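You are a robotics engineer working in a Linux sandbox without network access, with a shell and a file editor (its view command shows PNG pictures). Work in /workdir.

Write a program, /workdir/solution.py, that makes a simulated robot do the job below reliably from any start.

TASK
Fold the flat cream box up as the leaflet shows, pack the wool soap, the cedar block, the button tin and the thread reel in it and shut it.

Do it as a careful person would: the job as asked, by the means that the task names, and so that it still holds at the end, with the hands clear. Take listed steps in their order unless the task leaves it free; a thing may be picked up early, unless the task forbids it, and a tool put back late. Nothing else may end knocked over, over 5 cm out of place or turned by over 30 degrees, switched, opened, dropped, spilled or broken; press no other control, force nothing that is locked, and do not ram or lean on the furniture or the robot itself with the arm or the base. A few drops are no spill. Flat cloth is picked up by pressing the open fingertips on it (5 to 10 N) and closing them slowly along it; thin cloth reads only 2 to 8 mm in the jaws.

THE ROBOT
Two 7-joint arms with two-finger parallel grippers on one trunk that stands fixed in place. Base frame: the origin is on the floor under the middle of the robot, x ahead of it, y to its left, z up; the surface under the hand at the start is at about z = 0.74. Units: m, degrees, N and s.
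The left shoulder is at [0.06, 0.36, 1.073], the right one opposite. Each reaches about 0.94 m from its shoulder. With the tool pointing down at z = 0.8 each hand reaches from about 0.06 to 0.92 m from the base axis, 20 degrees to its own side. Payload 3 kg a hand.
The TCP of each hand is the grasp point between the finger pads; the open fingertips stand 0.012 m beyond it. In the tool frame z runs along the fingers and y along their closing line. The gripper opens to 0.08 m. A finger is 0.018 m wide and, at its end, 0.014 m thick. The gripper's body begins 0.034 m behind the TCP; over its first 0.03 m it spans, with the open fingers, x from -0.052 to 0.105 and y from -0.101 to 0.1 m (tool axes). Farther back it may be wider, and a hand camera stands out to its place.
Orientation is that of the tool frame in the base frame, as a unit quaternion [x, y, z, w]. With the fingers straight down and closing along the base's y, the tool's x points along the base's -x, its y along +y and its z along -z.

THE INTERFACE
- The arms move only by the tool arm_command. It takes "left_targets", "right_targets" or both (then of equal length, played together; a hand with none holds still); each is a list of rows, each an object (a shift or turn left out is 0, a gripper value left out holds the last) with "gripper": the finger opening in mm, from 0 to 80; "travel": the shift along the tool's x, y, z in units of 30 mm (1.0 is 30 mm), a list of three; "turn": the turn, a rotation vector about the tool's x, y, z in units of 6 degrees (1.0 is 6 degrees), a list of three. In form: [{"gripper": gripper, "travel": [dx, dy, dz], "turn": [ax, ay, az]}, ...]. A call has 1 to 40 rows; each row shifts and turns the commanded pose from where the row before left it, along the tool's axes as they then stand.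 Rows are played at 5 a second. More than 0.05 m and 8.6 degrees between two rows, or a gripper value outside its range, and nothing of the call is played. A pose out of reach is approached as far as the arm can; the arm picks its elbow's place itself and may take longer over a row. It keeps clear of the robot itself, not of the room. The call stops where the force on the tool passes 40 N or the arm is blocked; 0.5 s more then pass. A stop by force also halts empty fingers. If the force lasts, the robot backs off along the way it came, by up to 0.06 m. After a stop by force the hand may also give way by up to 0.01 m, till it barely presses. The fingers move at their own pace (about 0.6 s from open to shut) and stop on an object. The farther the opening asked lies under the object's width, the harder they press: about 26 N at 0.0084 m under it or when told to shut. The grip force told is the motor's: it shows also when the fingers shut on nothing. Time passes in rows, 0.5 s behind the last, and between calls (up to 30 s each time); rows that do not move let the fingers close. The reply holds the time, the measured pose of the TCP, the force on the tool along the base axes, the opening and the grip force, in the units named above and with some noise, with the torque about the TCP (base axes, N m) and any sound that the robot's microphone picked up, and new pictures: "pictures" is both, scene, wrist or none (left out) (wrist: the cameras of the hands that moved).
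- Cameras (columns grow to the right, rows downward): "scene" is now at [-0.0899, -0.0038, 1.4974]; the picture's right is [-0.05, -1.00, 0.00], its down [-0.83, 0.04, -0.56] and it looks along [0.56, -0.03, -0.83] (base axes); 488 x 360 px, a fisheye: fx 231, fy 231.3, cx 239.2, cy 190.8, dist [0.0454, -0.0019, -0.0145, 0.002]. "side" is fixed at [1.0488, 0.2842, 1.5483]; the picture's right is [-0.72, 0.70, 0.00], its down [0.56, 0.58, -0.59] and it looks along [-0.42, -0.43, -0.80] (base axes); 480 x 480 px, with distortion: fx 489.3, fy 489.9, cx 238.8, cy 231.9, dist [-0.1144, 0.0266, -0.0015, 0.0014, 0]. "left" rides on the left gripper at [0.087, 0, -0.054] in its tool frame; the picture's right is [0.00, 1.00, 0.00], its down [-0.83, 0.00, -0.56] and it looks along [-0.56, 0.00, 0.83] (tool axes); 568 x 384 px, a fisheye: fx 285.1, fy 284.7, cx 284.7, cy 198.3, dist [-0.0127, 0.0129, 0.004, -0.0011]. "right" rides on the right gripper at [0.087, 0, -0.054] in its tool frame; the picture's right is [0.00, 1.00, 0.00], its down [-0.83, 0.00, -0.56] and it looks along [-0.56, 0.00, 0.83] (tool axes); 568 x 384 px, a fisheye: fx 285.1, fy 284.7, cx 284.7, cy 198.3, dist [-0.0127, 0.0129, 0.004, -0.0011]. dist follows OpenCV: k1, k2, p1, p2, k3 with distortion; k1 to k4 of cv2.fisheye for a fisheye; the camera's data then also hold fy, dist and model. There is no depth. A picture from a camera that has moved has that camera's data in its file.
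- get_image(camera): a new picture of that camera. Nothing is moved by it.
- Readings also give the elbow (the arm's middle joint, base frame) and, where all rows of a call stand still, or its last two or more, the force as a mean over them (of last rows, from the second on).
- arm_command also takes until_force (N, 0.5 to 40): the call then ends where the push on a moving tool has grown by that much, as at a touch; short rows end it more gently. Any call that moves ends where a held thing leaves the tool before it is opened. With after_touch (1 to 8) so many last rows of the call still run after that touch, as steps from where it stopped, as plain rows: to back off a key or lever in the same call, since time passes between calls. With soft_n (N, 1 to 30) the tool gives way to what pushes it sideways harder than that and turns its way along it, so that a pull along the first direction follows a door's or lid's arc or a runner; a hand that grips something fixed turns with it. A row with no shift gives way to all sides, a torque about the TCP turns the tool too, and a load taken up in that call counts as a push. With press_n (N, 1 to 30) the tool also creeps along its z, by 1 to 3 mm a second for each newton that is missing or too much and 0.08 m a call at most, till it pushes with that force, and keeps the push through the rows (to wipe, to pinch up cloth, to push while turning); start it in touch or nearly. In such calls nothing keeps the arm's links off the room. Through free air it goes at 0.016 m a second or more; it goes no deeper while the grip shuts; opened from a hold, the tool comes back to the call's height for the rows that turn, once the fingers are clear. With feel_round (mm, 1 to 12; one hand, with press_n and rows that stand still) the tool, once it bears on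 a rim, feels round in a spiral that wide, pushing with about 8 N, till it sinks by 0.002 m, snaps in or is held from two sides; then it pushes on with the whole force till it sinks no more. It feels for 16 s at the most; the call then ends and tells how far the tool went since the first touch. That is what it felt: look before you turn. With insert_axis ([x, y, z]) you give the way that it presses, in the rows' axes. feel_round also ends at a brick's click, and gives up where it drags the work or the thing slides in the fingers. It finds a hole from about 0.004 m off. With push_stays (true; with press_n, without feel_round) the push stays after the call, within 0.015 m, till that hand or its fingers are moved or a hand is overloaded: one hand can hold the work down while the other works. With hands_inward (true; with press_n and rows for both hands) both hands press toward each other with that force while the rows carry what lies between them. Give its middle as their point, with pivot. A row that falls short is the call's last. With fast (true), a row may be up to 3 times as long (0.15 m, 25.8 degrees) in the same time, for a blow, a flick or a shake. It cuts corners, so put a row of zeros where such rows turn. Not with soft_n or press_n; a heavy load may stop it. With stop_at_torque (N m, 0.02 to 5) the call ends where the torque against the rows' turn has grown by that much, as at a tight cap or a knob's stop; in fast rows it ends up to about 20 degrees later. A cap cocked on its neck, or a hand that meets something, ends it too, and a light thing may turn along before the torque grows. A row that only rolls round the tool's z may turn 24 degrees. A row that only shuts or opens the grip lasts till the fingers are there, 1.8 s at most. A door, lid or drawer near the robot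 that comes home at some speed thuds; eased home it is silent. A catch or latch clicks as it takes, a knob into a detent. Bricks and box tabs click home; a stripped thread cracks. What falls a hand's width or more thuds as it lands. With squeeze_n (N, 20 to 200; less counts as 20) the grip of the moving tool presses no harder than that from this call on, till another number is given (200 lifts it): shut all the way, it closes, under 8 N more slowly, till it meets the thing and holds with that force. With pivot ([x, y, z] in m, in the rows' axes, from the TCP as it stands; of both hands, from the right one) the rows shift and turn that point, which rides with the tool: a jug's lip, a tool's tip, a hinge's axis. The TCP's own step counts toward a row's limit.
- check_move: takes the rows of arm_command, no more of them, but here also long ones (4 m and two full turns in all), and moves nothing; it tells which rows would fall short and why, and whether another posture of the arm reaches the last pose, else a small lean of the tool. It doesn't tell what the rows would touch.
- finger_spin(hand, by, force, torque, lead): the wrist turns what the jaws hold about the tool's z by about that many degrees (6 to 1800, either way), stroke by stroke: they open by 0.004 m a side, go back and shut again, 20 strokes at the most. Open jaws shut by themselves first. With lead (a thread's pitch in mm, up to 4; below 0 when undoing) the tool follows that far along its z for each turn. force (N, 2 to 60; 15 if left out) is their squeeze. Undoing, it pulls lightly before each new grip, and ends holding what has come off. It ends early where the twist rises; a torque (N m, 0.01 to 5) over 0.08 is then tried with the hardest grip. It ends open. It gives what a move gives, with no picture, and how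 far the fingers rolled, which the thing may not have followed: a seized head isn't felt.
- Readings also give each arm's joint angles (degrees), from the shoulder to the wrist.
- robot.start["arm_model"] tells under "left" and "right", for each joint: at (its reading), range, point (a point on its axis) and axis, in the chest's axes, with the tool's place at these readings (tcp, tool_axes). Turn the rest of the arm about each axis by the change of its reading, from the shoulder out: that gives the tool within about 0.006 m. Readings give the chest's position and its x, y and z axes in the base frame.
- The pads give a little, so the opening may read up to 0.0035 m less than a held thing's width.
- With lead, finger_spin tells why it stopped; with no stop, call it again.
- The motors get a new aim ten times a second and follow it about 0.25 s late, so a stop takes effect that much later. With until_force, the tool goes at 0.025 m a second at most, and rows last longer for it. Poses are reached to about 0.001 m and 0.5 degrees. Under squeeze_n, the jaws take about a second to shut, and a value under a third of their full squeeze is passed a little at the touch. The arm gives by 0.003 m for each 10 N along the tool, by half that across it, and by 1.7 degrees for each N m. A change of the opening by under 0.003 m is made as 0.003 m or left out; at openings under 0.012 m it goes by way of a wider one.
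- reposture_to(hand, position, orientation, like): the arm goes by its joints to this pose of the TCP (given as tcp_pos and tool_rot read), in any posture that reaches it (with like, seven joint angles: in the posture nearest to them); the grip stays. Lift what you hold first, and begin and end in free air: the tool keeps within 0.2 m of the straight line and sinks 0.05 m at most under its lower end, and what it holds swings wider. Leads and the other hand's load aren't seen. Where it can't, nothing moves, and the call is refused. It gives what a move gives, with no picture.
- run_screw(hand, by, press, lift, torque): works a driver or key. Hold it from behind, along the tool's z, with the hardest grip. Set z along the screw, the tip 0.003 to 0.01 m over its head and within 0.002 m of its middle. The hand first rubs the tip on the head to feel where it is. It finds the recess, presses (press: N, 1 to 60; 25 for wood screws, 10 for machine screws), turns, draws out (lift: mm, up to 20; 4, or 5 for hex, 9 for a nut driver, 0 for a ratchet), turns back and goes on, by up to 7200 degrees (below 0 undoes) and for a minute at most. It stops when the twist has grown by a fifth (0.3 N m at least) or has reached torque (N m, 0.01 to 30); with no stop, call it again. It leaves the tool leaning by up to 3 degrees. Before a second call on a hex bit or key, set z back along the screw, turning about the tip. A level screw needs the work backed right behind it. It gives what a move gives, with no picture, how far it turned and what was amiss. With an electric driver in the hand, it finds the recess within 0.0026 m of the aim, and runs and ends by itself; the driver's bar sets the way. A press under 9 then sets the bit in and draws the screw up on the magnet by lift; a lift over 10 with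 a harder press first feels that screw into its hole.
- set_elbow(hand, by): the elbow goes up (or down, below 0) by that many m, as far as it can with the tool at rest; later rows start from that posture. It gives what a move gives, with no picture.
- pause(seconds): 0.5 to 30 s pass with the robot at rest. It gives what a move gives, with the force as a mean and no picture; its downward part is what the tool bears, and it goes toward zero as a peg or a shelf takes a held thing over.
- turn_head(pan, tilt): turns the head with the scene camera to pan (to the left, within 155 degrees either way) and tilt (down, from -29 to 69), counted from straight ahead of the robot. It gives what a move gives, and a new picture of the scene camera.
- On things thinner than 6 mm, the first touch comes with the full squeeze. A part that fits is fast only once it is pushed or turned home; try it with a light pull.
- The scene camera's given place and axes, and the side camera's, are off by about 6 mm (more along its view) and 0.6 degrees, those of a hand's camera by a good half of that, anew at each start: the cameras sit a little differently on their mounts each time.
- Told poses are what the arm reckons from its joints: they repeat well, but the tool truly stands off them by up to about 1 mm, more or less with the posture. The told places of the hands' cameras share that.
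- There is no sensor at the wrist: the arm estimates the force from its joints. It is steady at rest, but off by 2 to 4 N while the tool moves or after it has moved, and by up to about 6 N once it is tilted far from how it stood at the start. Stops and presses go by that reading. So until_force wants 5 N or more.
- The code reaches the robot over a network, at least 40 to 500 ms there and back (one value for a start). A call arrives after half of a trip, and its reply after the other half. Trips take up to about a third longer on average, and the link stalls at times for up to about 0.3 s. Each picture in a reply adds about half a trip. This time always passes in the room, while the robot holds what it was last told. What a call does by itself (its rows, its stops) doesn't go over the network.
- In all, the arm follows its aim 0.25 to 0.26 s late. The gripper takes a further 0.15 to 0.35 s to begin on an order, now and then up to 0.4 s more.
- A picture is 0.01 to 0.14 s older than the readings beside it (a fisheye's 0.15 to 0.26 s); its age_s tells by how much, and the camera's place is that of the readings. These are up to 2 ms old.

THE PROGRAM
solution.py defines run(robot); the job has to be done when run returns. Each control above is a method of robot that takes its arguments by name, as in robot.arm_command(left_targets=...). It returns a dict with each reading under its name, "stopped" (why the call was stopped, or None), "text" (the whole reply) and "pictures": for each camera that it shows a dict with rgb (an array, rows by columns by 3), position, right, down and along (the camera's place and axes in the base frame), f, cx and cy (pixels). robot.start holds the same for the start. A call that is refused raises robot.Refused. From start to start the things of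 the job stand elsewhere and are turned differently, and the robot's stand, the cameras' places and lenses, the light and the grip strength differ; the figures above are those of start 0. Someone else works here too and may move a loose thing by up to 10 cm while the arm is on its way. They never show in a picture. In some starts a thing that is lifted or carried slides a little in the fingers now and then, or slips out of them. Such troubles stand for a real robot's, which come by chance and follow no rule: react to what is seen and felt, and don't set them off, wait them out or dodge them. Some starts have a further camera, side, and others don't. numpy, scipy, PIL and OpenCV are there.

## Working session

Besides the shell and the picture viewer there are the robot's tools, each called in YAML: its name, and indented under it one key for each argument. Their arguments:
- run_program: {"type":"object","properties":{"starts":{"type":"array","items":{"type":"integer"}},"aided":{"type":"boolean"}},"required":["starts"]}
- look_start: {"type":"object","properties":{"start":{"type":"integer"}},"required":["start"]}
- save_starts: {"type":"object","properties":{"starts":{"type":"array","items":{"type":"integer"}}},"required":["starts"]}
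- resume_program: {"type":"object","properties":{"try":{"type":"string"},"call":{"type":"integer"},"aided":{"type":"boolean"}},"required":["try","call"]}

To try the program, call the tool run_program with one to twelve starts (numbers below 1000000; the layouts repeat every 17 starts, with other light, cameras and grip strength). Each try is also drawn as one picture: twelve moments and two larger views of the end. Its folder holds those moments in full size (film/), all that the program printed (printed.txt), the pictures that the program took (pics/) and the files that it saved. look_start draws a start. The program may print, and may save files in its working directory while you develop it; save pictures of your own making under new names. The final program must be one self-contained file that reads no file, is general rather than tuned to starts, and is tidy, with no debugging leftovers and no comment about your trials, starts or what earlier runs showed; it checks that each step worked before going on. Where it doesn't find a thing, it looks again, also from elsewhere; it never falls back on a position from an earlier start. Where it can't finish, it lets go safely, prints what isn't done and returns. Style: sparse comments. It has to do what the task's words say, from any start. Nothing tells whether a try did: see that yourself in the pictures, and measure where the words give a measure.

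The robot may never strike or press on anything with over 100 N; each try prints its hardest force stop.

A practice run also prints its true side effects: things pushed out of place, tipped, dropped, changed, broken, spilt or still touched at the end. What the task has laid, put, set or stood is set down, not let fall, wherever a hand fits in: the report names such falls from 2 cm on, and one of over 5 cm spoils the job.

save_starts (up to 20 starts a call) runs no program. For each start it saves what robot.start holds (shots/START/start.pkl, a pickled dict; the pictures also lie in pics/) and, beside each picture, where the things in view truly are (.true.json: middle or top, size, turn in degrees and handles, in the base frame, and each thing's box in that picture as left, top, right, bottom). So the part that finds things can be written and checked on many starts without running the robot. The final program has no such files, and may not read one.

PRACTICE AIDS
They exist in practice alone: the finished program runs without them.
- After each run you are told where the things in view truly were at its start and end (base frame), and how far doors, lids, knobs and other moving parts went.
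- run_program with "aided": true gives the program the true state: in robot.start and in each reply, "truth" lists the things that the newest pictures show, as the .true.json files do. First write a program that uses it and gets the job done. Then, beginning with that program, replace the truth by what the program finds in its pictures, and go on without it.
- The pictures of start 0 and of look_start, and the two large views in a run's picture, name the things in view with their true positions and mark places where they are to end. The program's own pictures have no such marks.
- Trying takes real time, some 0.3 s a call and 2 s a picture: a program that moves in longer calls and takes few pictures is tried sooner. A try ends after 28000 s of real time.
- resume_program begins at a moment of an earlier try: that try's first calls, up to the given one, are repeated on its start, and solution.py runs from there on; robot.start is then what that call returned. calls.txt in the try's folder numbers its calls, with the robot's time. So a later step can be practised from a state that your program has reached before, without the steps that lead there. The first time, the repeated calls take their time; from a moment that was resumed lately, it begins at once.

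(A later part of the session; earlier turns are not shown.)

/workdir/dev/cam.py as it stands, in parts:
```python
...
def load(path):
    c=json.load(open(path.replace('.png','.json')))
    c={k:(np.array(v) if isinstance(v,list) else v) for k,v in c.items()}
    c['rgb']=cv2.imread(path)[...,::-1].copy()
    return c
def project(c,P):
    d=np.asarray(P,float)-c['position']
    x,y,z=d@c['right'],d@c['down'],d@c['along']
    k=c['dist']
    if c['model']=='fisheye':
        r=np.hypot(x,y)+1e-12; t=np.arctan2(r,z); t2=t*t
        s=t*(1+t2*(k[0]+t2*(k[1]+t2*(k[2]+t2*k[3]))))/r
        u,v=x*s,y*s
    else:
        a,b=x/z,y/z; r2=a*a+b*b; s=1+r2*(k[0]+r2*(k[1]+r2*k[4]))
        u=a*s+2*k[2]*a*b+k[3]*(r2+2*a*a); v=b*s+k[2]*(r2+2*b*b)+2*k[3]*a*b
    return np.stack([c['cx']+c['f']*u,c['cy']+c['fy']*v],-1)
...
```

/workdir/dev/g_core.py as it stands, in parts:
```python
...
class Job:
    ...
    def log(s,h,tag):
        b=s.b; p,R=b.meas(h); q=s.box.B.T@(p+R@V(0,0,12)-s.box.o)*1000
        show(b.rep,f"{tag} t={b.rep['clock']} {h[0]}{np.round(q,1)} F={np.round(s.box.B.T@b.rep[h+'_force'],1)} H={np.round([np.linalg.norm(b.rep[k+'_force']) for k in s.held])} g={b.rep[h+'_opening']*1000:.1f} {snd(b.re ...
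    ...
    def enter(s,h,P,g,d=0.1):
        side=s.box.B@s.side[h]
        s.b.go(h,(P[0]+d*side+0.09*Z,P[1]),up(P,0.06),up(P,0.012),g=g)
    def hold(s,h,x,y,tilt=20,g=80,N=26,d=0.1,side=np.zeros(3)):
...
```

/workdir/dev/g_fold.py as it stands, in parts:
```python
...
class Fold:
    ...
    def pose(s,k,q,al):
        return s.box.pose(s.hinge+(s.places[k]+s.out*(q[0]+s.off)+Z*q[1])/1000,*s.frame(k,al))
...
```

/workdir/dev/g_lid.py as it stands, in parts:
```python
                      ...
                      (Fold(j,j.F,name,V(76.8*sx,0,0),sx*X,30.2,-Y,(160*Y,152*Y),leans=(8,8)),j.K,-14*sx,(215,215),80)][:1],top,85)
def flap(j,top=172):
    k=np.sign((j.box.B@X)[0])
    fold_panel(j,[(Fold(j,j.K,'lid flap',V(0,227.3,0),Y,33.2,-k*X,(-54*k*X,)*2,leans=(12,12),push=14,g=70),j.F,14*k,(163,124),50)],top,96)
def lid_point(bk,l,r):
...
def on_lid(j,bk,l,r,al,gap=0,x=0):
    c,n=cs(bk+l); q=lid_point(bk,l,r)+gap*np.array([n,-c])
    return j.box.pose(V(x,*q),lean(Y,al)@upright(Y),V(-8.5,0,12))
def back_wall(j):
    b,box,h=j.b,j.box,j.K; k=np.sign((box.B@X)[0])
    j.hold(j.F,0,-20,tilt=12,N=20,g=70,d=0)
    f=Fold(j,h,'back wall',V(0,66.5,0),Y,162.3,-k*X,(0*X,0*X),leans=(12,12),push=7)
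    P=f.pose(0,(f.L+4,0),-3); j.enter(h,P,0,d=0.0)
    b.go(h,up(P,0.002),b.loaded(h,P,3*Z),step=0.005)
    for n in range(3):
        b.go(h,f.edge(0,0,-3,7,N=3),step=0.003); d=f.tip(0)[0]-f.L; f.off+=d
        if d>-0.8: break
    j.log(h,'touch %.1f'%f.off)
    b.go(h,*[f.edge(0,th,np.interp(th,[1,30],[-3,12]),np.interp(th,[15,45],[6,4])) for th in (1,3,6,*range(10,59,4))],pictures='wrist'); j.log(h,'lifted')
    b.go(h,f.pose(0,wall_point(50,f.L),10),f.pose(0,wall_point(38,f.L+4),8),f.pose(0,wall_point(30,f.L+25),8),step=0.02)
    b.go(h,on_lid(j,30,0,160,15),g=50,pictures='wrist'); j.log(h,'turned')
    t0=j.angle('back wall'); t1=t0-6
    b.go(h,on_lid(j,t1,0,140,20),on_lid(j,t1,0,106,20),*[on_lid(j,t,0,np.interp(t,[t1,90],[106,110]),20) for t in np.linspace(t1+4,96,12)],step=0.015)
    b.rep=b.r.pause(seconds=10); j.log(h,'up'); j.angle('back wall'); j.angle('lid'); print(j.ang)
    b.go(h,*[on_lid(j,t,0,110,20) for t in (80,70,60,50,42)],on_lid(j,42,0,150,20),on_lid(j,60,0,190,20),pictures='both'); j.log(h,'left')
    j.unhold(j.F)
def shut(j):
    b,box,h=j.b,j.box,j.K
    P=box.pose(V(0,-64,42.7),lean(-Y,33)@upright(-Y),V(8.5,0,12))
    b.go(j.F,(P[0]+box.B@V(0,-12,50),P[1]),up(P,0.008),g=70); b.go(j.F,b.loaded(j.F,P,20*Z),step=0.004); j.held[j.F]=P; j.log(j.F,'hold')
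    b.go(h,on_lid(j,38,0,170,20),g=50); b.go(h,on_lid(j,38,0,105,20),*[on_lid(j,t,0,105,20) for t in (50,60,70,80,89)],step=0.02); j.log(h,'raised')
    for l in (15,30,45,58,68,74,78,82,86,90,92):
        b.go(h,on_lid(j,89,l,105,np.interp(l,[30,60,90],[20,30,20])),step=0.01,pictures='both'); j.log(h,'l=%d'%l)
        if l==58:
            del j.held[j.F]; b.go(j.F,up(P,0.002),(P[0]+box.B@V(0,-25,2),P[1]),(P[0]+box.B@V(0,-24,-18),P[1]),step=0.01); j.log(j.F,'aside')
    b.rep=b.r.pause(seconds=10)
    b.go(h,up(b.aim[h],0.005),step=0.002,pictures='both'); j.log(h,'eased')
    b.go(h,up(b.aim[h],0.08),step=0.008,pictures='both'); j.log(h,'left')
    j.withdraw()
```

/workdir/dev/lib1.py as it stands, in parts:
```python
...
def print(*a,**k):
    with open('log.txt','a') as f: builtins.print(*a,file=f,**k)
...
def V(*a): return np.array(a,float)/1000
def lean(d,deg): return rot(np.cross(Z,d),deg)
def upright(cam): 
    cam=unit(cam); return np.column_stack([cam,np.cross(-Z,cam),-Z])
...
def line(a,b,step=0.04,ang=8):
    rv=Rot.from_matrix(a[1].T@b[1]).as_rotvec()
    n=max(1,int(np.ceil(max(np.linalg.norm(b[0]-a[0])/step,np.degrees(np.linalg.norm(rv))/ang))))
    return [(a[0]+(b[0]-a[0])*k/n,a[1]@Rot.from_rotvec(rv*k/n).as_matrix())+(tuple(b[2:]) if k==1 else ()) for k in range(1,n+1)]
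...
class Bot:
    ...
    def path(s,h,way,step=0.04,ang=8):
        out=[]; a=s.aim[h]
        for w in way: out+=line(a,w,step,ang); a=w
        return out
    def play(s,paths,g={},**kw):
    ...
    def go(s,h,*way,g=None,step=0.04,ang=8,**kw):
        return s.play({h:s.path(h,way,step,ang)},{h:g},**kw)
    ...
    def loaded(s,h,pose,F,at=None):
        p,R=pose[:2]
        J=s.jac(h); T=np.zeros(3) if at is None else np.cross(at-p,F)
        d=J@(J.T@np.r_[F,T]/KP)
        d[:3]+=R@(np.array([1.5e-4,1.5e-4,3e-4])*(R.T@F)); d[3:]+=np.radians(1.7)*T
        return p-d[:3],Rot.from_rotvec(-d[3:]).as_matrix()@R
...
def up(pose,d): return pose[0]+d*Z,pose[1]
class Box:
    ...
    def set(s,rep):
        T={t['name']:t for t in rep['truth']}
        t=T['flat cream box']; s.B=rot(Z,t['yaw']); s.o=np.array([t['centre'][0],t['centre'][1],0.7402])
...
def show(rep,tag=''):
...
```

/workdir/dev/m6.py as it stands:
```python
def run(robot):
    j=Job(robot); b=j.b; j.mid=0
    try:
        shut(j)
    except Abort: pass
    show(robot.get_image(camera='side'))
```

resume_program:
  try: "074_start0"
  call: 170
  aided: true

```text
start 0: the program ran to its end; ended at 442 s after 21 calls; force stops 0; side effects: none; picture: runs/075_start0/film.png
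truly, at the start (base frame, m): flat cream box middle [0.593, -0.021, 0.741], turned -175.0 degrees; wool soap middle [0.826, 0.025, 0.749], turned -48.0 degrees; flat cream box inside top [0.593, -0.022, 0.743], turned -175.0 degrees; cedar block middle [0.783, -0.215, 0.749], turned -140.0 degrees; button tin middle [0.395, -0.03, 0.749], turned 49.0 degrees; thread reel middle [0.446, -0.148, 0.75], turned 32.0 degrees; flat cream box right lid wing middle [0.518, -0.198, 0.741], turned to 0.0 degrees (shut 90.0, open 0.0); flat cream box lid flap middle [0.615, -0.264, 0.741], turned to 0.0 degrees (shut 90.0, open 0.0); box leaflet middle [0.661, -0.431, 0.873], turned -180.0 degrees; flat cream box lid middle [0.608, -0.187, 0.741], turned to -0.0 degrees (shut 90.0, open 0.0); flat cream box right back ear middle [0.501, -0.115, 0.741], turned to 0.0 degrees (shut 90.0, open 0.0); flat cream box back wall middle [0.601, -0.107, 0.741], turned to -0.0 degrees (shut 90.0, open 0.0); flat cream box inner wall middle [0.581, 0.11, 0.741], turned to 0.0 degrees (shut 90.0, open 0.0); flat cream box left lid wing middle [0.7, -0.182, 0.741], turned to 0.0 degrees (shut 90.0, open 0.0); flat cream box right side middle [0.492, -0.03, 0.741], turned to 0.0 degrees (shut 90.0, open 0.0); flat cream box wall top middle [0.583, 0.088, 0.741], turned to -0.0 degrees (shut 90.0, open 0.0)
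truly, at the end (base frame, m): flat cream box middle [0.619, 0.06, 0.741], turned 179.0 degrees; wool soap middle [0.826, 0.025, 0.749], turned -48.0 degrees; flat cream box inside top [0.619, 0.059, 0.743], turned 179.0 degrees; cedar block middle [0.783, -0.215, 0.749], turned -140.0 degrees; button tin middle [0.395, -0.03, 0.749], turned 49.0 degrees; thread reel middle [0.446, -0.148, 0.75], turned 32.0 degrees; flat cream box lid middle [0.617, -0.01, 0.831], turned to 56.1 degrees (shut 90.0, open 0.0); flat cream box back wall middle [0.617, -0.018, 0.757], turned to 52.6 degrees (shut 90.0, open 0.0); flat cream box wall top middle [0.62, 0.124, 0.781], turned to 81.2 degrees (shut 90.0, open 0.0); flat cream box lid flap middle [0.618, 0.023, 0.881], turned to 103.0 degrees (shut 90.0, open 0.0); flat cream box right lid wing middle [0.542, 0.006, 0.829], turned to 94.5 degrees (shut 90.0, open 0.0); flat cream box left lid wing middle [0.693, 0.003, 0.829], turned to 96.0 degrees (shut 90.0, open 0.0); flat cream box front wall middle [0.62, 0.127, 0.761], turned to 89.3 degrees (shut 90.0, open 0.0); flat cream box inner wall middle [0.62, 0.12, 0.762], turned to 97.6 degrees (shut 90.0, open 0.0); flat cream box right back ear middle [0.558, -0.002, 0.761], turned to 88.5 degrees (shut 90.0, open 0.0); flat cream box left back ear middle [0.677, -0.005, 0.761], turned to 87.9 degrees (shut 90.0, open 0.0)
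truly, parts that move: flat cream box right lid wing turns from 90 (shut) to 0 (open) degrees: 0 at the start, 0 to 94.5 on the way, 94.5 at the end; flat cream box lid flap turns from 90 (shut) to 0 (open) degrees: 0 at the start, 0 to 112.1 on the way, 103 at the end; flat cream box lid turns from 90 (shut) to 0 (open) degrees: -0 at the start, -0.3 to 92.9 on the way, 56.1 at the end; flat cream box right back ear turns from 90 (shut) to 0 (open) degrees: 0 at the start, 0 to 89.3 on the way, 88.5 at the end; flat cream box back wall turns from 90 (shut) to 0 (open) degrees: -0 at the start, -0.1 to 90.7 on the way, 52.6 at the end; flat cream box inner wall turns from 90 (shut) to 0 (open) degrees: 0 at the start, 0 to 97.7 on the way, 97.6 at the end; flat cream box left lid wing turns from 90 (shut) to 0 (open) degrees: 0 at the start, 0 to 96.1 on the way, 96 at the end; flat cream box right side turns from 90 (shut) to 0 (open) degrees: 0 at the start, 0 to 90.4 on the way, 90.4 at the end
```

```bash
cd /workdir; dev/lg "" 240 '[LR][fb]e|front|inner|top' | grep -v 'gap ([6-9],\|gap (1[01],'
```

```text
hold t=404.4 l[  0.1 -56.7  46.9] F=[ 2.8  0.5 19. ] H=[19.] g=69.6  | 0.618, 0.066 179.0, Lside=88.3, Rside=90.4, back=45.0, flap=103.2, lid=2.2
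raised t=409.2 r[ -0.1  78.1 143.4] F=[-2.7  1.1  0.5] H=[19.] g=50.0  | 0.618, 0.066 179.0, Lside=88.3, Lwing=96.1, Rside=90.4, Rwing=94.5, back=84.2, flap=103.2, lid=7.1
l=15 t=411.2 r[  0.5  51.3 140.2] F=[-1.4  0.4  2. ] H=[19.] g=50.0  | 0.618, 0.066 179.0 t1, Lside=88.3, Lwing=96.1, Rside=90.4, Rwing=94.5, back=90.6, flap=103.2, lid=12.3
l=30 t=412.6 r[ -0.1  26.2 130.4] F=[-1.9  1.2  2.7] H=[19.] g=50.0  | 0.619, 0.066 179.0 t2, Lside=88.4, Lwing=96.1, Rside=90.4, Rwing=94.5, back=90.7, flap=103.2, lid=26.1
l=45 t=414.0 r[  0.    3.6 113.5] F=[-1.8  0.3  1. ] H=[19.] g=50.0  | 0.619, 0.066 179.0 t2, Lside=88.4, Lwing=96.1, Rside=90.4, Rwing=94.5, back=90.7, flap=103.2, lid=42.2
l=58 t=415.3 r[  0.1 -11.7  94.6] F=[-0.   1.4  1.1] H=[16.] g=50.4  | 0.619, 0.066 179.0 t2, Lside=88.4, Lwing=96.1, Rside=90.4, Rwing=94.5, back=90.7, flap=103.2, lid=55.8
aside t=417.5 l[ -0.5 -81.8  29.1] F=[-0.9  2.7  1.5] g=69.6  | 0.619, 0.07 179.0, Lside=88.4, Lwing=96.1, Rside=90.4, Rwing=94.5, back=90.6, flap=103.2, lid=54.9
l=68 t=418.5 r[ -0.5 -20.3  79.1] F=[-0.2 -2.   2.2] g=50.4  | 0.619, 0.071 179.0, Lside=88.4, Lwing=96.1, Rside=90.4, Rwing=94.5, back=90.6, flap=103.2, lid=65.6
l=74 t=419.7 r[ -0.2 -25.   69.7] F=[-0.5  0.4  2.4] g=50.0  | 0.619, 0.072 179.0, Lside=88.4, Lwing=96.1, Rside=90.4, Rwing=94.5, back=90.6, flap=103.1, lid=72.5
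l=78 t=420.6 r[ -0.5 -26.7  62.5] F=[-1.9  0.6  1.5] g=50.0  | 0.619, 0.072 179.0, Lside=88.4, Lwing=96.1, Rside=90.4, Rwing=94.5, back=90.6, flap=103.1, lid=77.6
l=82 t=421.6 r[ -0.6 -28.2  55.6] F=[-0.1 -0.7  1.3] g=50.0  | 0.619, 0.072 179.0, Lside=88.4, Lwing=96.1, Rside=90.4, Rwing=94.5, back=90.6, flap=103.0, lid=82.4
l=86 t=422.5 r[ -0.6 -28.8  48.6] F=[-0.3  0.2  1.9] g=50.4  | 0.619, 0.072 179.0, Lside=88.6, Lwing=96.1, Rside=90.4, Rwing=94.5, back=90.6, flap=103.0, lid=87.0
l=90 t=423.5 r[ -1.2 -29.5  42.1] F=[-2.   0.9  2.4] g=50.0  | 0.619, 0.072 179.0, Lside=89.0, Lwing=96.1, Rside=90.4, Rwing=94.5, back=90.6, flap=103.0, lid=91.5
l=92 t=424.4 r[ -0.3 -29.5  40.1] F=[-0.6  1.7  6.6] g=50.4  | 0.619, 0.072 179.0, Lside=89.3, Lwing=96.1, Rside=90.4, Rwing=94.5, back=90.7, flap=103.0, lid=92.8
eased t=436.4 r[ -0.2 -29.3  42.1] F=[-2.7  1.2  1.3] g=50.0  | 0.619, 0.072 179.0, Lside=89.4, Lwing=96.1, Rside=90.4, Rwing=94.5, back=90.4, flap=103.0, lid=91.6
left t=439.2 r[ -0.6 -29.9 122. ] F=[-1.4 -0.4  1.9] g=50.4  | 0.618, 0.072 179.0, Lside=89.4, Lwing=96.1, Rside=90.4, Rwing=94.5, back=76.1, flap=103.0, lid=64.0
 | 0.619, 0.06 179.0, Lwing=96.0, Rwing=94.5, back=52.6, flap=103.0, lid=56.1
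```

```bash
cd /workdir; ls view pics | head -60; python3 - <<'E'
import json
d=json.load(open('/workdir/shots/0/pics/000_side.true.json'))
print([k for k in d])
for t in d['things']:
    if any(w in t['name'] for w in ('flap','inside','inner','lid')) or t['name']=='flat cream box': print(t)
E
```

```text
pics:

view:
a.png
all_left0.png
all_left1.png
all_right0.png
all_right1.png
all_scene0.png
all_scene1.png
all_side0.png
all_side1.png
b.png
l1.png
l2.png
m.png
s0_left.png
s0_right.png
s0_scene.png
s0_side.png
['time_s', 'things']
{'name': 'flat cream box', 'centre': [0.593, -0.021, 0.741], 'size': [0.163, 0.133, 0.003], 'yaw': -175.0, 'tilt': 0, 'foot_top_z': [0.74, 0.743], 'box': [239, 213, 343, 303]}
{'name': 'flat cream box inside', 'top': [0.593, -0.022, 0.743], 'size': [0.136, 0.096], 'yaw': -175.0}
{'name': 'flat cream box right lid wing', 'centre': [0.518, -0.198, 0.741], 'handles': [[0.51, -0.207, 0.741]], 'moves': 'turns', 'axis': [-0.09, 1.0, 0.0], 'pivot': [0.532, -0.194, 0.741], 'now': 0.0, 'shut_open': [90.0, 0.0], 'box': [233, 173, 272, 204]}
{'name': 'flat cream box lid flap', 'centre': [0.615, -0.264, 0.741], 'handles': [[0.616, -0.271, 0.741]], 'moves': 'turns', 'axis': [-1.0, -0.09, 0.0], 'pivot': [0.614, -0.248, 0.741], 'now': 0.0, 'shut_open': [90.0, 0.0], 'box': [176, 175, 227, 218]}
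{'name': 'flat cream box lid', 'centre': [0.608, -0.187, 0.741], 'moves': 'turns', 'axis': [-1.0, -0.09, 0.0], 'pivot': [0.603, -0.126, 0.741], 'now': -0.0, 'shut_open': [90.0, 0.0], 'box': [181, 177, 273, 250]}
{'name': 'flat cream box inner wall', 'centre': [0.581, 0.11, 0.741], 'handles': [[0.58, 0.121, 0.741]], 'moves': 'turns', 'axis': [1.0, 0.09, 0.0], 'pivot': [0.583, 0.091, 0.741], 'now': 0.0, 'shut_open': [90.0, 0.0], 'box': [315, 261, 377, 328]}
{'name': 'flat cream box left lid wing', 'centre': [0.7, -0.182, 0.741], 'handles': [[0.709, -0.189, 0.741]], 'moves': 'turns', 'axis': [0.09, -1.0, 0.0], 'pivot': [0.685, -0.18, 0.741], 'now': 0.0, 'shut_open': [90.0, 0.0], 'box': [177, 221, 223, 252]}
```

```bash
cd /workdir; python3 - <<'E'
import sys,glob,json,numpy as np,cv2
sys.path.insert(0,'dev'); from cam import *
best=[]
for f in glob.glob('runs/0[01]*/pics/*right.png')+glob.glob('runs/0[01]*/pics/*left.png'):
    c=json.load(open(f.replace('.png','.json')))
    d=np.array([0.661,-0.431,0.873])-c['position']; r=np.linalg.norm(d)
    if d@c['along']/r>0.8 and 'start0' in f: best.append((r,f))
print(sorted(best)[:8])
E
```

```text
[(np.float64(0.22253909768847355), 'runs/002_start0/pics/005_right.png'), (np.float64(0.22628908502179243), 'runs/002_start0/pics/006_right.png'), (np.float64(0.24379181692583526), 'runs/002_start0/pics/007_right.png'), (np.float64(0.2442057124638979), 'runs/002_start0/pics/002_right.png'), (np.float64(0.24731360658079451), 'runs/002_start0/pics/008_right.png'), (np.float64(0.24803197374532182), 'runs/002_start0/pics/003_right.png'), (np.float64(0.3526990927121872), 'runs/002_start0/pics/000_right.png'), (np.float64(0.3526990927121872), 'runs/003_start0/pics/000_right.png')]
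```

```bash
cd /workdir; python3 - <<'E'
import sys,glob,json,numpy as np,cv2
sys.path.insert(0,'dev'); from cam import *
ims=[cv2.resize(cv2.imread(f'runs/002_start0/pics/00{i}_right.png'),None,fx=1.5,fy=1.5,interpolation=cv2.INTER_CUBIC) for i in (5,6,7,8)]
cv2.imwrite('view/a.png',np.vstack([np.hstack(ims[:2]),np.hstack(ims[2:])]))
E
```

```text
(no output)
```

View /workdir/view/a.png

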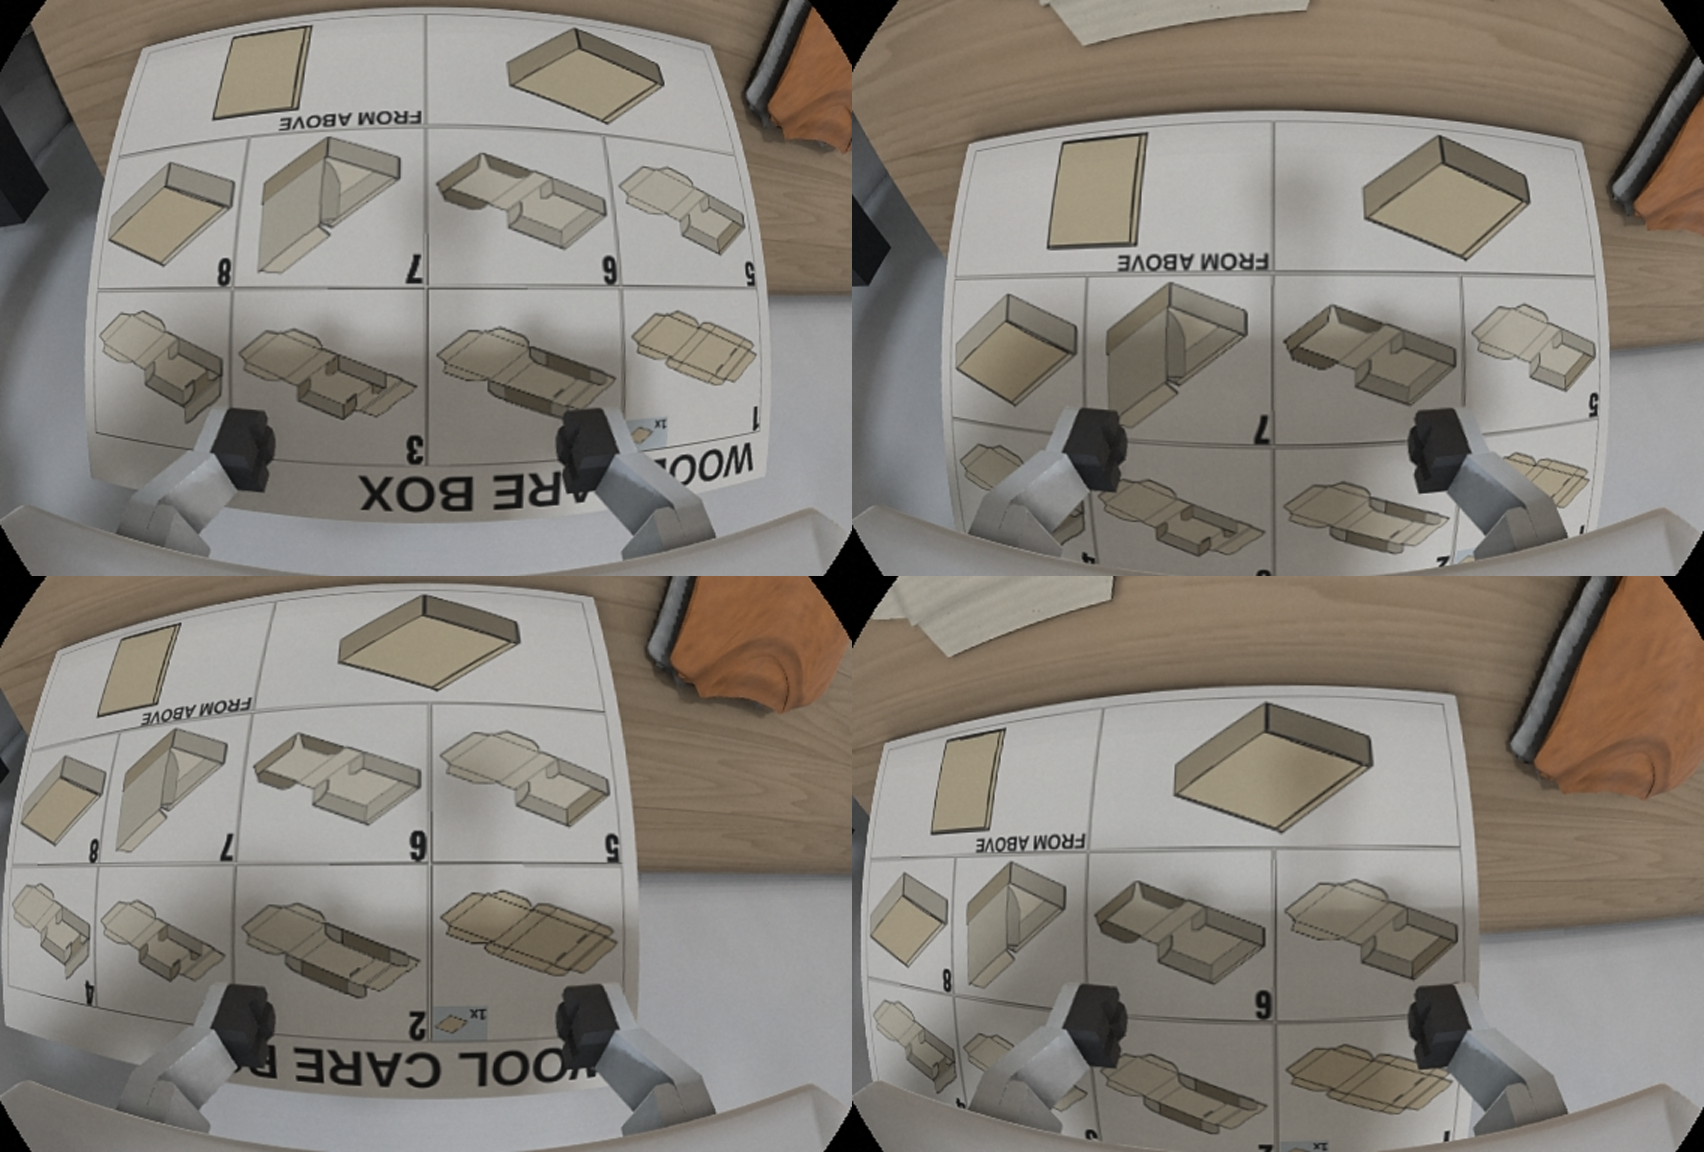

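```bash
cd /workdir/dev; python3 - <<'E'
s=open('g_lid.py').read()
s=s.replace("def flap(j,top=172)","def flap(j,top=143)").replace(",top,96)",",top,78)")
s=s.replace("P=box.pose(V(0,-64,42.7),lean(-Y,33)","P=box.pose(V(0,-65,42.7),lean(-Y,38)")
s=s.replace("(15,30,45,58,68,74,78,82,86,90,92)","(30,50,62,68,72,76,80,84,88,91,93)").replace("l==58","l==80")
s=s.replace("b.go(h,on_lid(j,89,l,105,np.interp(l,[30,60,90],[20,30,20])),step=0.01,pictures='both')","b.go(h,*[on_lid(j,89,a,np.interp(a,[0,40],[105,95]),np.interp(a,[30,60,90],[20,30,20])) for a in np.arange(l,last,-8)[::-1]],step=0.01,pictures='wrist'); last=l")
s=s.replace("j.log(h,'raised')","j.log(h,'raised'); last=0")
open('g_lid.py','w').write(s)
E
sed -i 's/j.mid=0/j.mid=170/; s/        shut(j)/        tow(j,V(0,-25,0)); j.withdraw(); flap(j); j.mid=0; back_wall(j); shut(j)/' m6.py; ./mk lib1.py g_core.py g_fold.py g_front.py g_lid.py m6.py
```

```text
(no output)
```

resume_program:
  try: "067_start0"
  call: 134
  aided: true

```text
start 0: the program ran to its end; ended at 365 s after 27 calls; force stops 1, the hardest at 75 N; side effects: care box is still touched; care box flap is still touched; picture: runs/076_start0/film.png
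truly, at the start (base frame, m): flat cream box middle [0.593, -0.021, 0.741], turned -175.0 degrees; wool soap middle [0.826, 0.025, 0.749], turned -48.0 degrees; flat cream box inside top [0.593, -0.022, 0.743], turned -175.0 degrees; cedar block middle [0.783, -0.215, 0.749], turned -140.0 degrees; button tin middle [0.395, -0.03, 0.749], turned 49.0 degrees; thread reel middle [0.446, -0.148, 0.75], turned 32.0 degrees; flat cream box right lid wing middle [0.518, -0.198, 0.741], turned to 0.0 degrees (shut 90.0, open 0.0); flat cream box lid flap middle [0.615, -0.264, 0.741], turned to 0.0 degrees (shut 90.0, open 0.0); box leaflet middle [0.661, -0.431, 0.873], turned -180.0 degrees; flat cream box lid middle [0.608, -0.187, 0.741], turned to -0.0 degrees (shut 90.0, open 0.0); flat cream box right back ear middle [0.501, -0.115, 0.741], turned to 0.0 degrees (shut 90.0, open 0.0); flat cream box back wall middle [0.601, -0.107, 0.741], turned to -0.0 degrees (shut 90.0, open 0.0); flat cream box inner wall middle [0.581, 0.11, 0.741], turned to 0.0 degrees (shut 90.0, open 0.0); flat cream box left lid wing middle [0.7, -0.182, 0.741], turned to 0.0 degrees (shut 90.0, open 0.0); flat cream box right side middle [0.492, -0.03, 0.741], turned to 0.0 degrees (shut 90.0, open 0.0); flat cream box wall top middle [0.583, 0.088, 0.741], turned to -0.0 degrees (shut 90.0, open 0.0)
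truly, at the end (base frame, m): flat cream box middle [0.617, 0.064, 0.741], turned 180.0 degrees; wool soap middle [0.826, 0.025, 0.749], turned -48.0 degrees; flat cream box inside top [0.617, 0.063, 0.743], turned 180.0 degrees; cedar block middle [0.783, -0.215, 0.749], turned -140.0 degrees; button tin middle [0.395, -0.03, 0.749], turned 49.0 degrees; thread reel middle [0.446, -0.148, 0.75], turned 32.0 degrees; flat cream box lid flap middle [0.616, -0.163, 0.757], turned to 93.2 degrees (shut 90.0, open 0.0); flat cream box inner wall middle [0.617, 0.124, 0.762], turned to 97.5 degrees (shut 90.0, open 0.0); flat cream box front wall middle [0.617, 0.131, 0.761], turned to 89.3 degrees (shut 90.0, open 0.0); flat cream box wall top middle [0.617, 0.128, 0.781], turned to 81.3 degrees (shut 90.0, open 0.0); flat cream box right front ear middle [0.56, 0.128, 0.761], turned to 89.5 degrees (shut 90.0, open 0.0); flat cream box left front ear middle [0.675, 0.128, 0.762], turned to 89.5 degrees (shut 90.0, open 0.0); flat cream box lid middle [0.616, -0.103, 0.741], turned to -0.0 degrees (shut 90.0, open 0.0); flat cream box right side middle [0.536, 0.065, 0.761], turned to 90.4 degrees (shut 90.0, open 0.0); flat cream box left side middle [0.699, 0.064, 0.761], turned to 88.4 degrees (shut 90.0, open 0.0); flat cream box right back ear middle [0.558, 0.001, 0.761], turned to 88.3 degrees (shut 90.0, open 0.0)
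truly, parts that move: flat cream box right lid wing turns from 90 (shut) to 0 (open) degrees: 0 at the start, 0 to 94.5 on the way, 94.5 at the end; flat cream box lid flap turns from 90 (shut) to 0 (open) degrees: 0 at the start, 0 to 152.1 on the way, 93.2 at the end; flat cream box lid turns from 90 (shut) to 0 (open) degrees: -0 at the start, -0 to 0.1 on the way, -0 at the end; flat cream box right back ear turns from 90 (shut) to 0 (open) degrees: 0 at the start, 0 to 88.3 on the way, 88.3 at the end; flat cream box back wall turns from 90 (shut) to 0 (open) degrees: -0 at the start, -0.1 to -0 on the way, 0 at the end; flat cream box inner wall turns from 90 (shut) to 0 (open) degrees: 0 at the start, 0 to 98.9 on the way, 97.5 at the end; flat cream box left lid wing turns from 90 (shut) to 0 (open) degrees: 0 at the start, 0 to 96.1 on the way, 96.1 at the end; flat cream box right side turns from 90 (shut) to 0 (open) degrees: 0 at the start, 0 to 90.4 on the way, 90.4 at the end
```

```bash
cd /workdir; dev/lg "" 240 '[LR][fb]e|front|inner|top|[LR]side|[LR]wing' | grep -v 'gap ([6-9],\|gap (1[01],'
```

```text
pinch t=311.6 l[  0.3 -63.7  15.9] F=[ 0.2 -0.5  0.9] g=9.5  | 0.615, 0.04 180.0
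towed t=315.7 l[  0.6 -89.1  86.2] F=[ 1.6  0.5 -0.2] g=35.3  | 0.614, 0.065 180.0
room [0.068]
hold t=322.6 l[-12.4 170.    5.8] F=[ 7.9 -6.3 23.5] g=49.3  | 0.615, 0.065 180.0
touch 0.4 -0.4 t=330.1 r[ 47.3 308.5   4.5] F=[1.4 9.5 5. ] H=[25.] g=68.6  | 0.615, 0.064 180.0
lifted 3.2 t=332.3 r[ 47.2 299.9  20.3] F=[-1.1  8.6  2.7] H=[25.] g=68.9  | 0.616, 0.065 180.0, flap=42.4
hold t=339.0 l[-12.7 130.3   5.6] F=[ 4.6 -6.1 25.2] g=49.7  | 0.616, 0.065 180.0, flap=16.5
over [-1.  -2.7] t=354.5 r[ 46.8 256.3  16. ] F=[-1.6  4.4  1.9] H=[27.] g=69.6  | 0.616, 0.065 180.0, flap=152.1
done t=356.6 r[ 49.6 300.9  56.4] F=[-1.9 -0.   0.8] H=[27.] g=70.3  | 0.616, 0.065 180.0, flap=90.7
hold t=363.4 l[  0.7 -13.2   4.5] F=[ 4.4 -0.7 18.5] g=69.6  | 0.617, 0.064 180.0, flap=90.6
STOP stopped in row 5 (right hand): the force on the tool passed its limit at 75 N (the readings are from after the stop); the commanded pose is now the measured one []
 | 0.617, 0.064 180.0, flap=93.1
```

```bash
cd /workdir/dev; python3 - <<'E'
s=open('g_lid.py').read()
s=s.replace("P=f.pose(0,(f.L+4,0),-3); j.enter(h,P,0,d=0.0)\n    b.go(h,up(P,0.002),b.loaded(h,P,3*Z),step=0.005)","P=f.pose(0,(f.L+16,0),-3); j.enter(h,P,0,d=0.0); Q=f.pose(0,(f.L+3,0),-3)\n    b.go(h,up(P,0.002),up(Q,0.002),b.loaded(h,Q,3*Z),step=0.005)")
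open('g_lid.py','w').write(s)
s=open('g_core.py').read()
s=s.replace("s.b.go(h,(P[0]+d*side+0.09*Z,P[1]),up(P,0.06),up(P,0.012),g=g)","b=s.b; way=b.path(h,[(P[0]+d*side+0.09*Z,P[1]),up(P,0.06)]); b.play({h:way+line(way[-1],up(P,0.012),0.012)},{h:g})")
open('g_core.py','w').write(s)
E
sed -i 's/j.mid=170/j.mid=0/; s/tow(j,V(0,-25,0)); j.withdraw(); flap(j); j.mid=0; //' m6.py; ./mk lib1.py g_core.py g_fold.py g_front.py g_lid.py m6.py; tail -6 ../runs/076_start0/calls.txt
```

```text
156 358.1 s arm_command
157 359.9 s arm_command
158 361.5 s arm_command
159 363.4 s arm_command
160 365.2 s arm_command
161 365.4 s get_image
```

resume_program:
  try: "076_start0"
  call: 157
  aided: true

```text
start 0: the program ran to its end; ended at 419 s after 25 calls; force stops 1, the hardest at 50 N; side effects: care box roll is still touched; care box lid is still touched; care box flap is still touched; picture: runs/077_start0/film.png
truly, at the start (base frame, m): flat cream box middle [0.593, -0.021, 0.741], turned -175.0 degrees; wool soap middle [0.826, 0.025, 0.749], turned -48.0 degrees; flat cream box inside top [0.593, -0.022, 0.743], turned -175.0 degrees; cedar block middle [0.783, -0.215, 0.749], turned -140.0 degrees; button tin middle [0.395, -0.03, 0.749], turned 49.0 degrees; thread reel middle [0.446, -0.148, 0.75], turned 32.0 degrees; flat cream box right lid wing middle [0.518, -0.198, 0.741], turned to 0.0 degrees (shut 90.0, open 0.0); flat cream box lid flap middle [0.615, -0.264, 0.741], turned to 0.0 degrees (shut 90.0, open 0.0); box leaflet middle [0.661, -0.431, 0.873], turned -180.0 degrees; flat cream box lid middle [0.608, -0.187, 0.741], turned to -0.0 degrees (shut 90.0, open 0.0); flat cream box right back ear middle [0.501, -0.115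, 0.741], turned to 0.0 degrees (shut 90.0, open 0.0); flat cream box back wall middle [0.601, -0.107, 0.741], turned to -0.0 degrees (shut 90.0, open 0.0); flat cream box inner wall middle [0.581, 0.11, 0.741], turned to 0.0 degrees (shut 90.0, open 0.0); flat cream box left lid wing middle [0.7, -0.182, 0.741], turned to 0.0 degrees (shut 90.0, open 0.0); flat cream box right side middle [0.492, -0.03, 0.741], turned to 0.0 degrees (shut 90.0, open 0.0); flat cream box wall top middle [0.583, 0.088, 0.741], turned to -0.0 degrees (shut 90.0, open 0.0)
truly, at the end (base frame, m): flat cream box middle [0.619, 0.066, 0.742], turned -180.0 degrees; wool soap middle [0.826, 0.025, 0.749], turned -48.0 degrees; cedar block middle [0.783, -0.215, 0.749], turned -140.0 degrees; button tin middle [0.395, -0.03, 0.749], turned 49.0 degrees; thread reel middle [0.446, -0.148, 0.75], turned 32.0 degrees; flat cream box wall top middle [0.619, 0.13, 0.781], turned to 83.4 degrees (shut 90.0, open 0.0); flat cream box lid flap middle [0.619, 0.118, 0.818], turned to 89.9 degrees (shut 90.0, open 0.0); flat cream box lid middle [0.619, 0.056, 0.806], turned to 64.6 degrees (shut 90.0, open 0.0); flat cream box front wall middle [0.619, 0.133, 0.761], turned to 89.3 degrees (shut 90.0, open 0.0); flat cream box right lid wing middle [0.543, 0.065, 0.794], turned to 94.5 degrees (shut 90.0, open 0.0); flat cream box left lid wing middle [0.695, 0.065, 0.794], turned to 96.1 degrees (shut 90.0, open 0.0); flat cream box back wall middle [0.619, 0.0, 0.761], turned to 90.7 degrees (shut 90.0, open 0.0); flat cream box right side middle [0.538, 0.066, 0.761], turned to 90.4 degrees (shut 90.0, open 0.0); flat cream box left side middle [0.701, 0.067, 0.761], turned to 88.4 degrees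 (shut 90.0, open 0.0); flat cream box right back ear middle [0.56, 0.003, 0.761], turned to 90.6 degrees (shut 90.0, open 0.0); flat cream box left back ear middle [0.679, 0.003, 0.761], turned to 90.3 degrees (shut 90.0, open 0.0)
truly, parts that move: flat cream box right lid wing turns from 90 (shut) to 0 (open) degrees: 0 at the start, 0 to 94.5 on the way, 94.5 at the end; flat cream box lid flap turns from 90 (shut) to 0 (open) degrees: 0 at the start, 0 to 152.1 on the way, 89.9 at the end; flat cream box lid turns from 90 (shut) to 0 (open) degrees: -0 at the start, -0 to 64.6 on the way, 64.6 at the end; flat cream box right back ear turns from 90 (shut) to 0 (open) degrees: 0 at the start, 0 to 90.6 on the way, 90.6 at the end; flat cream box back wall turns from 90 (shut) to 0 (open) degrees: -0 at the start, -0.1 to 90.9 on the way, 90.7 at the end; flat cream box inner wall turns from 90 (shut) to 0 (open) degrees: 0 at the start, 0 to 98.9 on the way, 95.5 at the end; flat cream box left lid wing turns from 90 (shut) to 0 (open) degrees: 0 at the start, 0 to 96.1 on the way, 96.1 at the end; flat cream box right side turns from 90 (shut) to 0 (open) degrees: 0 at the start, 0 to 90.4 on the way, 90.4 at the end
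```

```bash
cd /workdir; dev/lg "" 240 '[LR][fb]e|front|inner|top|[LR]side|[LR]wing' | grep -v 'gap ([6-9],\|gap (1[01],'
```

```text
hold t=363.7 l[  1.1 -12.1   4.5] F=[ 4.6  0.9 17. ] g=69.6  | 0.617, 0.064 180.0, flap=90.6
touch 1.3 t=369.0 r[ -7.8 242.7   2.7] F=[-0.3  9.   8.7] H=[18.] g=0.0  | 0.617, 0.064 180.0, flap=111.6
lifted t=372.9 r[ -7.3 167.  135.8] F=[-2.   3.6  0.6] H=[18.] g=0.0  | 0.617, 0.065 180.0, back=45.9, flap=91.2, lid=14.9
turned t=377.8 r[  0.2 248.2  97.4] F=[ 0.8 -1.2  0.6] H=[18.] g=50.0  | 0.617, 0.064 180.0, back=14.9, flap=90.7
up t=395.5 r[  1.3  60.2 147.2] F=[ 0.1 -1.1  0.5] H=[19.] g=50.0  | 0.617, 0.065 180.0, back=88.1, flap=90.7, lid=10.8
{'inner wall': 97.5, 'front wall': 89.3, 'wall top': 81.3, 'lid flap': 90.7, 'left front ear': 89.5, 'right side': 90.4, 'left side': 88.3, 'right back ear': 88.2, 'left back ear': 87.6, 'back wall': 88.1, 'lid': 10.8, 'right lid wing': 94.
left t=397.9 r[  0.9 190.9 196.4] F=[-1.7  1.   1.1] H=[18.] g=50.0  | 0.617, 0.065 180.0, back=45.7, flap=90.7, lid=2.4
hold t=404.6 l[  0.6 -58.   47.5] F=[ 0.3  0.2 17.1] H=[17.] g=69.3  | 0.617, 0.065 180.0, back=45.6, flap=90.7, lid=2.4
raised t=409.2 r[  0.7  78.7 142.6] F=[-2.5  1.2  0.3] H=[18.] g=50.0  | 0.617, 0.065 180.0, back=83.8, flap=90.7, lid=7.1
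l=30 t=411.5 r[  0.6  29.5 123.1] F=[-1.   1.7  0.8] H=[19.] g=50.4  | 0.617, 0.065 180.0 t1, back=90.7, flap=90.7, lid=27.1
l=50 t=413.2 r[ 0.6  4.9 99.8] F=[-1.6  0.2  2.1] H=[18.] g=50.4  | 0.617, 0.065 180.0, back=90.6, flap=90.7, lid=47.8
l=62 t=414.5 r[ 0.6 -7.1 83.6] F=[-3.8  1.  -0.1] H=[18.] g=50.4  | 0.617, 0.065 180.0, back=90.7, flap=90.7, lid=59.9
l=68 t=415.4 r[  0.4 -10.3  78. ] F=[-1.5  5.3  6.5] H=[17.] g=50.4  | 0.617, 0.065 180.0, back=90.7, flap=90.6, lid=64.4
l=72 t=416.3 r[ -0.  -11.2  77.2] F=[ 4.7 11.4 18.9] H=[16.] g=50.4  | 0.618, 0.065 180.0, back=90.9, flap=90.4, lid=64.3
l=76 t=417.1 r[ -0.2 -11.4  77.1] F=[ 6.6 16.1 30.1] H=[15.] g=50.4  | 0.618, 0.066 180.0, back=90.9, flap=90.3, lid=64.4
STOP stopped in row 1 (right hand): the force on the tool passed its limit at 50 N (the readings are from after the stop); the commanded pose is now the measured one []
 | 0.619, 0.066 -180.0, back=90.7, flap=89.9, lid=64.6
```

```bash
cd /workdir/dev; cat > m7.py <<'E'
def run(robot):
    j=Job(robot); b,box,h=j.b,j.box,j.K
    F=lambda y,z:box.pose(V(0,y,z),lean(-Y,38)@upright(-Y),V(-8.5,0,12))
    def lid(l): b.go(h,on_lid(j,89,l,95,np.interp(l,[30,60,90],[20,30,20])),step=0.008,pictures='both'); j.log(h,'l=%d'%l)
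    try:
        b.aim[j.F]=b.loaded(j.F,box.pose(V(0,-65,42.7),lean(-Y,38)@upright(-Y),V(8.5,0,12)),20*Z)
        lid(57)
        b.go(j.F,F(-52,57),F(-72,59),step=0.01); j.log(j.F,'aside'); box.set(b.rep)
        lid(71); box.set(b.rep)
        b.go(j.F,F(-60,59),F(-52,59),step=0.004,pictures='both'); j.log(j.F,'push')
        lid(75); lid(79)
        b.go(j.F,F(-72,59),step=0.008); j.log(j.F,'aside')
        for l in (84,88,91,93,96): lid(l)
        b.rep=b.r.pause(seconds=10)
        b.go(h,up(b.aim[h],0.008),step=0.002,pictures='both'); j.log(h,'eased')
        b.go(h,up(b.aim[h],0.08),step=0.008,pictures='both'); j.log(h,'left')
    except Abort: pass
    show(robot.get_image(camera='side'))
E
./mk lib1.py g_core.py g_fold.py g_front.py g_lid.py m7.py; grep 413.2 ../runs/077_start0/calls.txt
```

```text
176 413.2 s arm_command
```

resume_program:
  try: "077_start0"
  call: 176
  aided: true

```text
start 0: the program ran to its end; ended at 442 s after 16 calls; force stops 0; side effects: care box lid is still touched; picture: runs/078_start0/film.png
truly, at the start (base frame, m): flat cream box middle [0.593, -0.021, 0.741], turned -175.0 degrees; wool soap middle [0.826, 0.025, 0.749], turned -48.0 degrees; flat cream box inside top [0.593, -0.022, 0.743], turned -175.0 degrees; cedar block middle [0.783, -0.215, 0.749], turned -140.0 degrees; button tin middle [0.395, -0.03, 0.749], turned 49.0 degrees; thread reel middle [0.446, -0.148, 0.75], turned 32.0 degrees; flat cream box right lid wing middle [0.518, -0.198, 0.741], turned to 0.0 degrees (shut 90.0, open 0.0); flat cream box lid flap middle [0.615, -0.264, 0.741], turned to 0.0 degrees (shut 90.0, open 0.0); box leaflet middle [0.661, -0.431, 0.873], turned -180.0 degrees; flat cream box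 lid middle [0.608, -0.187, 0.741], turned to -0.0 degrees (shut 90.0, open 0.0); flat cream box right back ear middle [0.501, -0.115, 0.741], turned to 0.0 degrees (shut 90.0, open 0.0); flat cream box back wall middle [0.601, -0.107, 0.741], turned to -0.0 degrees (shut 90.0, open 0.0); flat cream box inner wall middle [0.581, 0.11, 0.741], turned to 0.0 degrees (shut 90.0, open 0.0); flat cream box left lid wing middle [0.7, -0.182, 0.741], turned to 0.0 degrees (shut 90.0, open 0.0); flat cream box right side middle [0.492, -0.03, 0.741], turned to 0.0 degrees (shut 90.0, open 0.0); flat cream box wall top middle [0.583, 0.088, 0.741], turned to -0.0 degrees (shut 90.0, open 0.0)
truly, at the end (base frame, m): flat cream box middle [0.616, 0.129, 0.741], turned -180.0 degrees; wool soap middle [0.826, 0.025, 0.749], turned -48.0 degrees; flat cream box inside top [0.616, 0.127, 0.743], turned -180.0 degrees; cedar block middle [0.783, -0.215, 0.749], turned -140.0 degrees; button tin middle [0.395, -0.03, 0.749], turned 49.0 degrees; thread reel middle [0.446, -0.148, 0.75], turned 32.0 degrees; flat cream box lid flap middle [0.617, 0.123, 0.87], turned to 89.8 degrees (shut 90.0, open 0.0); flat cream box wall top middle [0.616, 0.192, 0.781], turned to 81.4 degrees (shut 90.0, open 0.0); flat cream box lid middle [0.617, 0.077, 0.827], turned to 62.4 degrees (shut 90.0, open 0.0); flat cream box front wall middle [0.616, 0.195, 0.761], turned to 89.3 degrees (shut 90.0, open 0.0); flat cream box right lid wing middle [0.541, 0.09, 0.821], turned to 94.5 degrees (shut 90.0, open 0.0); flat cream box left lid wing middle [0.692, 0.09, 0.821], turned to 96.0 degrees (shut 90.0, open 0.0); flat cream box left side middle [0.698, 0.129, 0.761], turned to 89.4 degrees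 (shut 90.0, open 0.0); flat cream box right side middle [0.535, 0.128, 0.761], turned to 90.4 degrees (shut 90.0, open 0.0); flat cream box back wall middle [0.617, 0.052, 0.759], turned to 61.0 degrees (shut 90.0, open 0.0); flat cream box right back ear middle [0.558, 0.065, 0.761], turned to 88.5 degrees (shut 90.0, open 0.0)
truly, parts that move: flat cream box right lid wing turns from 90 (shut) to 0 (open) degrees: 0 at the start, 0 to 94.5 on the way, 94.5 at the end; flat cream box lid flap turns from 90 (shut) to 0 (open) degrees: 0 at the start, 0 to 120.4 on the way, 89.8 at the end; flat cream box lid turns from 90 (shut) to 0 (open) degrees: -0 at the start, -0 to 92.8 on the way, 62.4 at the end; flat cream box right back ear turns from 90 (shut) to 0 (open) degrees: 0 at the start, 0 to 90.1 on the way, 88.5 at the end; flat cream box back wall turns from 90 (shut) to 0 (open) degrees: -0 at the start, -0.1 to 90.7 on the way, 61 at the end; flat cream box inner wall turns from 90 (shut) to 0 (open) degrees: 0 at the start, 0 to 97.5 on the way, 97.5 at the end; flat cream box left lid wing turns from 90 (shut) to 0 (open) degrees: 0 at the start, 0 to 96.1 on the way, 96 at the end; flat cream box right side turns from 90 (shut) to 0 (open) degrees: 0 at the start, 0 to 90.4 on the way, 90.4 at the end
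```

```bash
cd /workdir; dev/lg "" 240 '[LR][fb]e|front|inner|top|[LR]wing' | grep -v 'gap ([6-9],\|gap (1[01],'
```

```text
l=57 t=414.3 r[ 0.7 -3.3 92.2] F=[-2.4  0.7  0.8] g=50.4  | 0.617, 0.065 180.0 t1, Lside=88.4, Rside=90.4, back=90.7, flap=90.7, lid=54.6
aside t=416.1 l[  0.  -77.7  54.2] F=[0.4 2.2 1. ] g=69.6  | 0.617, 0.067 -180.0, Rside=90.4, back=90.6, flap=90.7, lid=54.1
l=71 t=417.3 r[  0.7 -14.7  72. ] F=[-1.1 -0.6  1. ] g=50.4  | 0.617, 0.07 -180.0, Lside=88.4, Rside=90.4, back=90.6, flap=90.7, lid=69.3
push t=418.8 l[ -0.4 -58.2  54.3] F=[-0.3  0.3  1.3] g=69.6  | 0.617, 0.069 -180.0, Lside=88.4, Rside=90.4, back=90.6, flap=107.4, lid=69.5
l=75 t=419.8 r[ -0.4 -16.   66.3] F=[-1.   2.6  2.8] g=50.4  | 0.618, 0.07 -180.0, Lside=88.4, Rside=90.4, back=90.6, flap=116.7, lid=74.1
l=79 t=420.7 r[ -0.2 -16.4  61. ] F=[-0.6  5.   4.8] g=50.0  | 0.618, 0.069 -180.0, Lside=88.4, Rside=90.4, back=90.0, flap=120.4, lid=78.5
aside t=422.1 l[  0.8 -77.6  53.7] F=[0.5 2.1 1. ] g=69.6  | 0.617, 0.071 -180.0, Lside=88.4, Rside=90.4, back=90.5, flap=96.0, lid=79.2
l=84 t=422.9 r[  0.  -19.6  51.6] F=[-0.  -0.4  3.5] g=50.0  | 0.617, 0.07 -180.0, Lside=88.5, Rside=90.4, back=90.6, flap=94.1, lid=84.9
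l=88 t=423.9 r[  0.4 -20.3  45.7] F=[-1.6  0.2  2.7] g=50.4  | 0.617, 0.07 -180.0, Lside=88.7, Rside=90.4, back=90.6, flap=91.2, lid=89.1
l=91 t=424.8 r[  0.1 -20.2  41. ] F=[-0.5  0.5  4.7] g=50.0  | 0.617, 0.07 -180.0, Lside=89.2, Rside=90.4, back=90.6, flap=90.6, lid=92.5
l=93 t=425.8 r[ -0.3 -20.6  40.8] F=[ 1.4  3.1 10.3] g=50.0  | 0.618, 0.071 -180.0, Lside=89.3, Rside=90.4, back=90.7, flap=90.5, lid=92.4
l=96 t=426.7 r[ -0.3 -20.6  40.7] F=[ 2.3  3.4 18.5] g=50.0  | 0.618, 0.071 -180.0, Lside=89.3, Rside=90.4, back=90.7, flap=90.5, lid=92.4
eased t=439.1 r[ -0.1 -20.2  40.9] F=[-0.2  1.1  4.6] g=50.0  | 0.617, 0.071 -180.0, Lside=89.4, Rside=90.4, back=90.2, flap=88.7, lid=92.8
left t=441.9 r[ -0.2 -19.4 119.9] F=[-1.  -0.7 -1.1] g=50.0  | 0.616, 0.129 -180.0, Lside=89.4, Rside=90.4, back=61.0, flap=89.8, lid=62.3
 | 0.616, 0.129 -180.0, Lside=89.4, Rside=90.4, back=61.0, flap=89.8, lid=62.4
```

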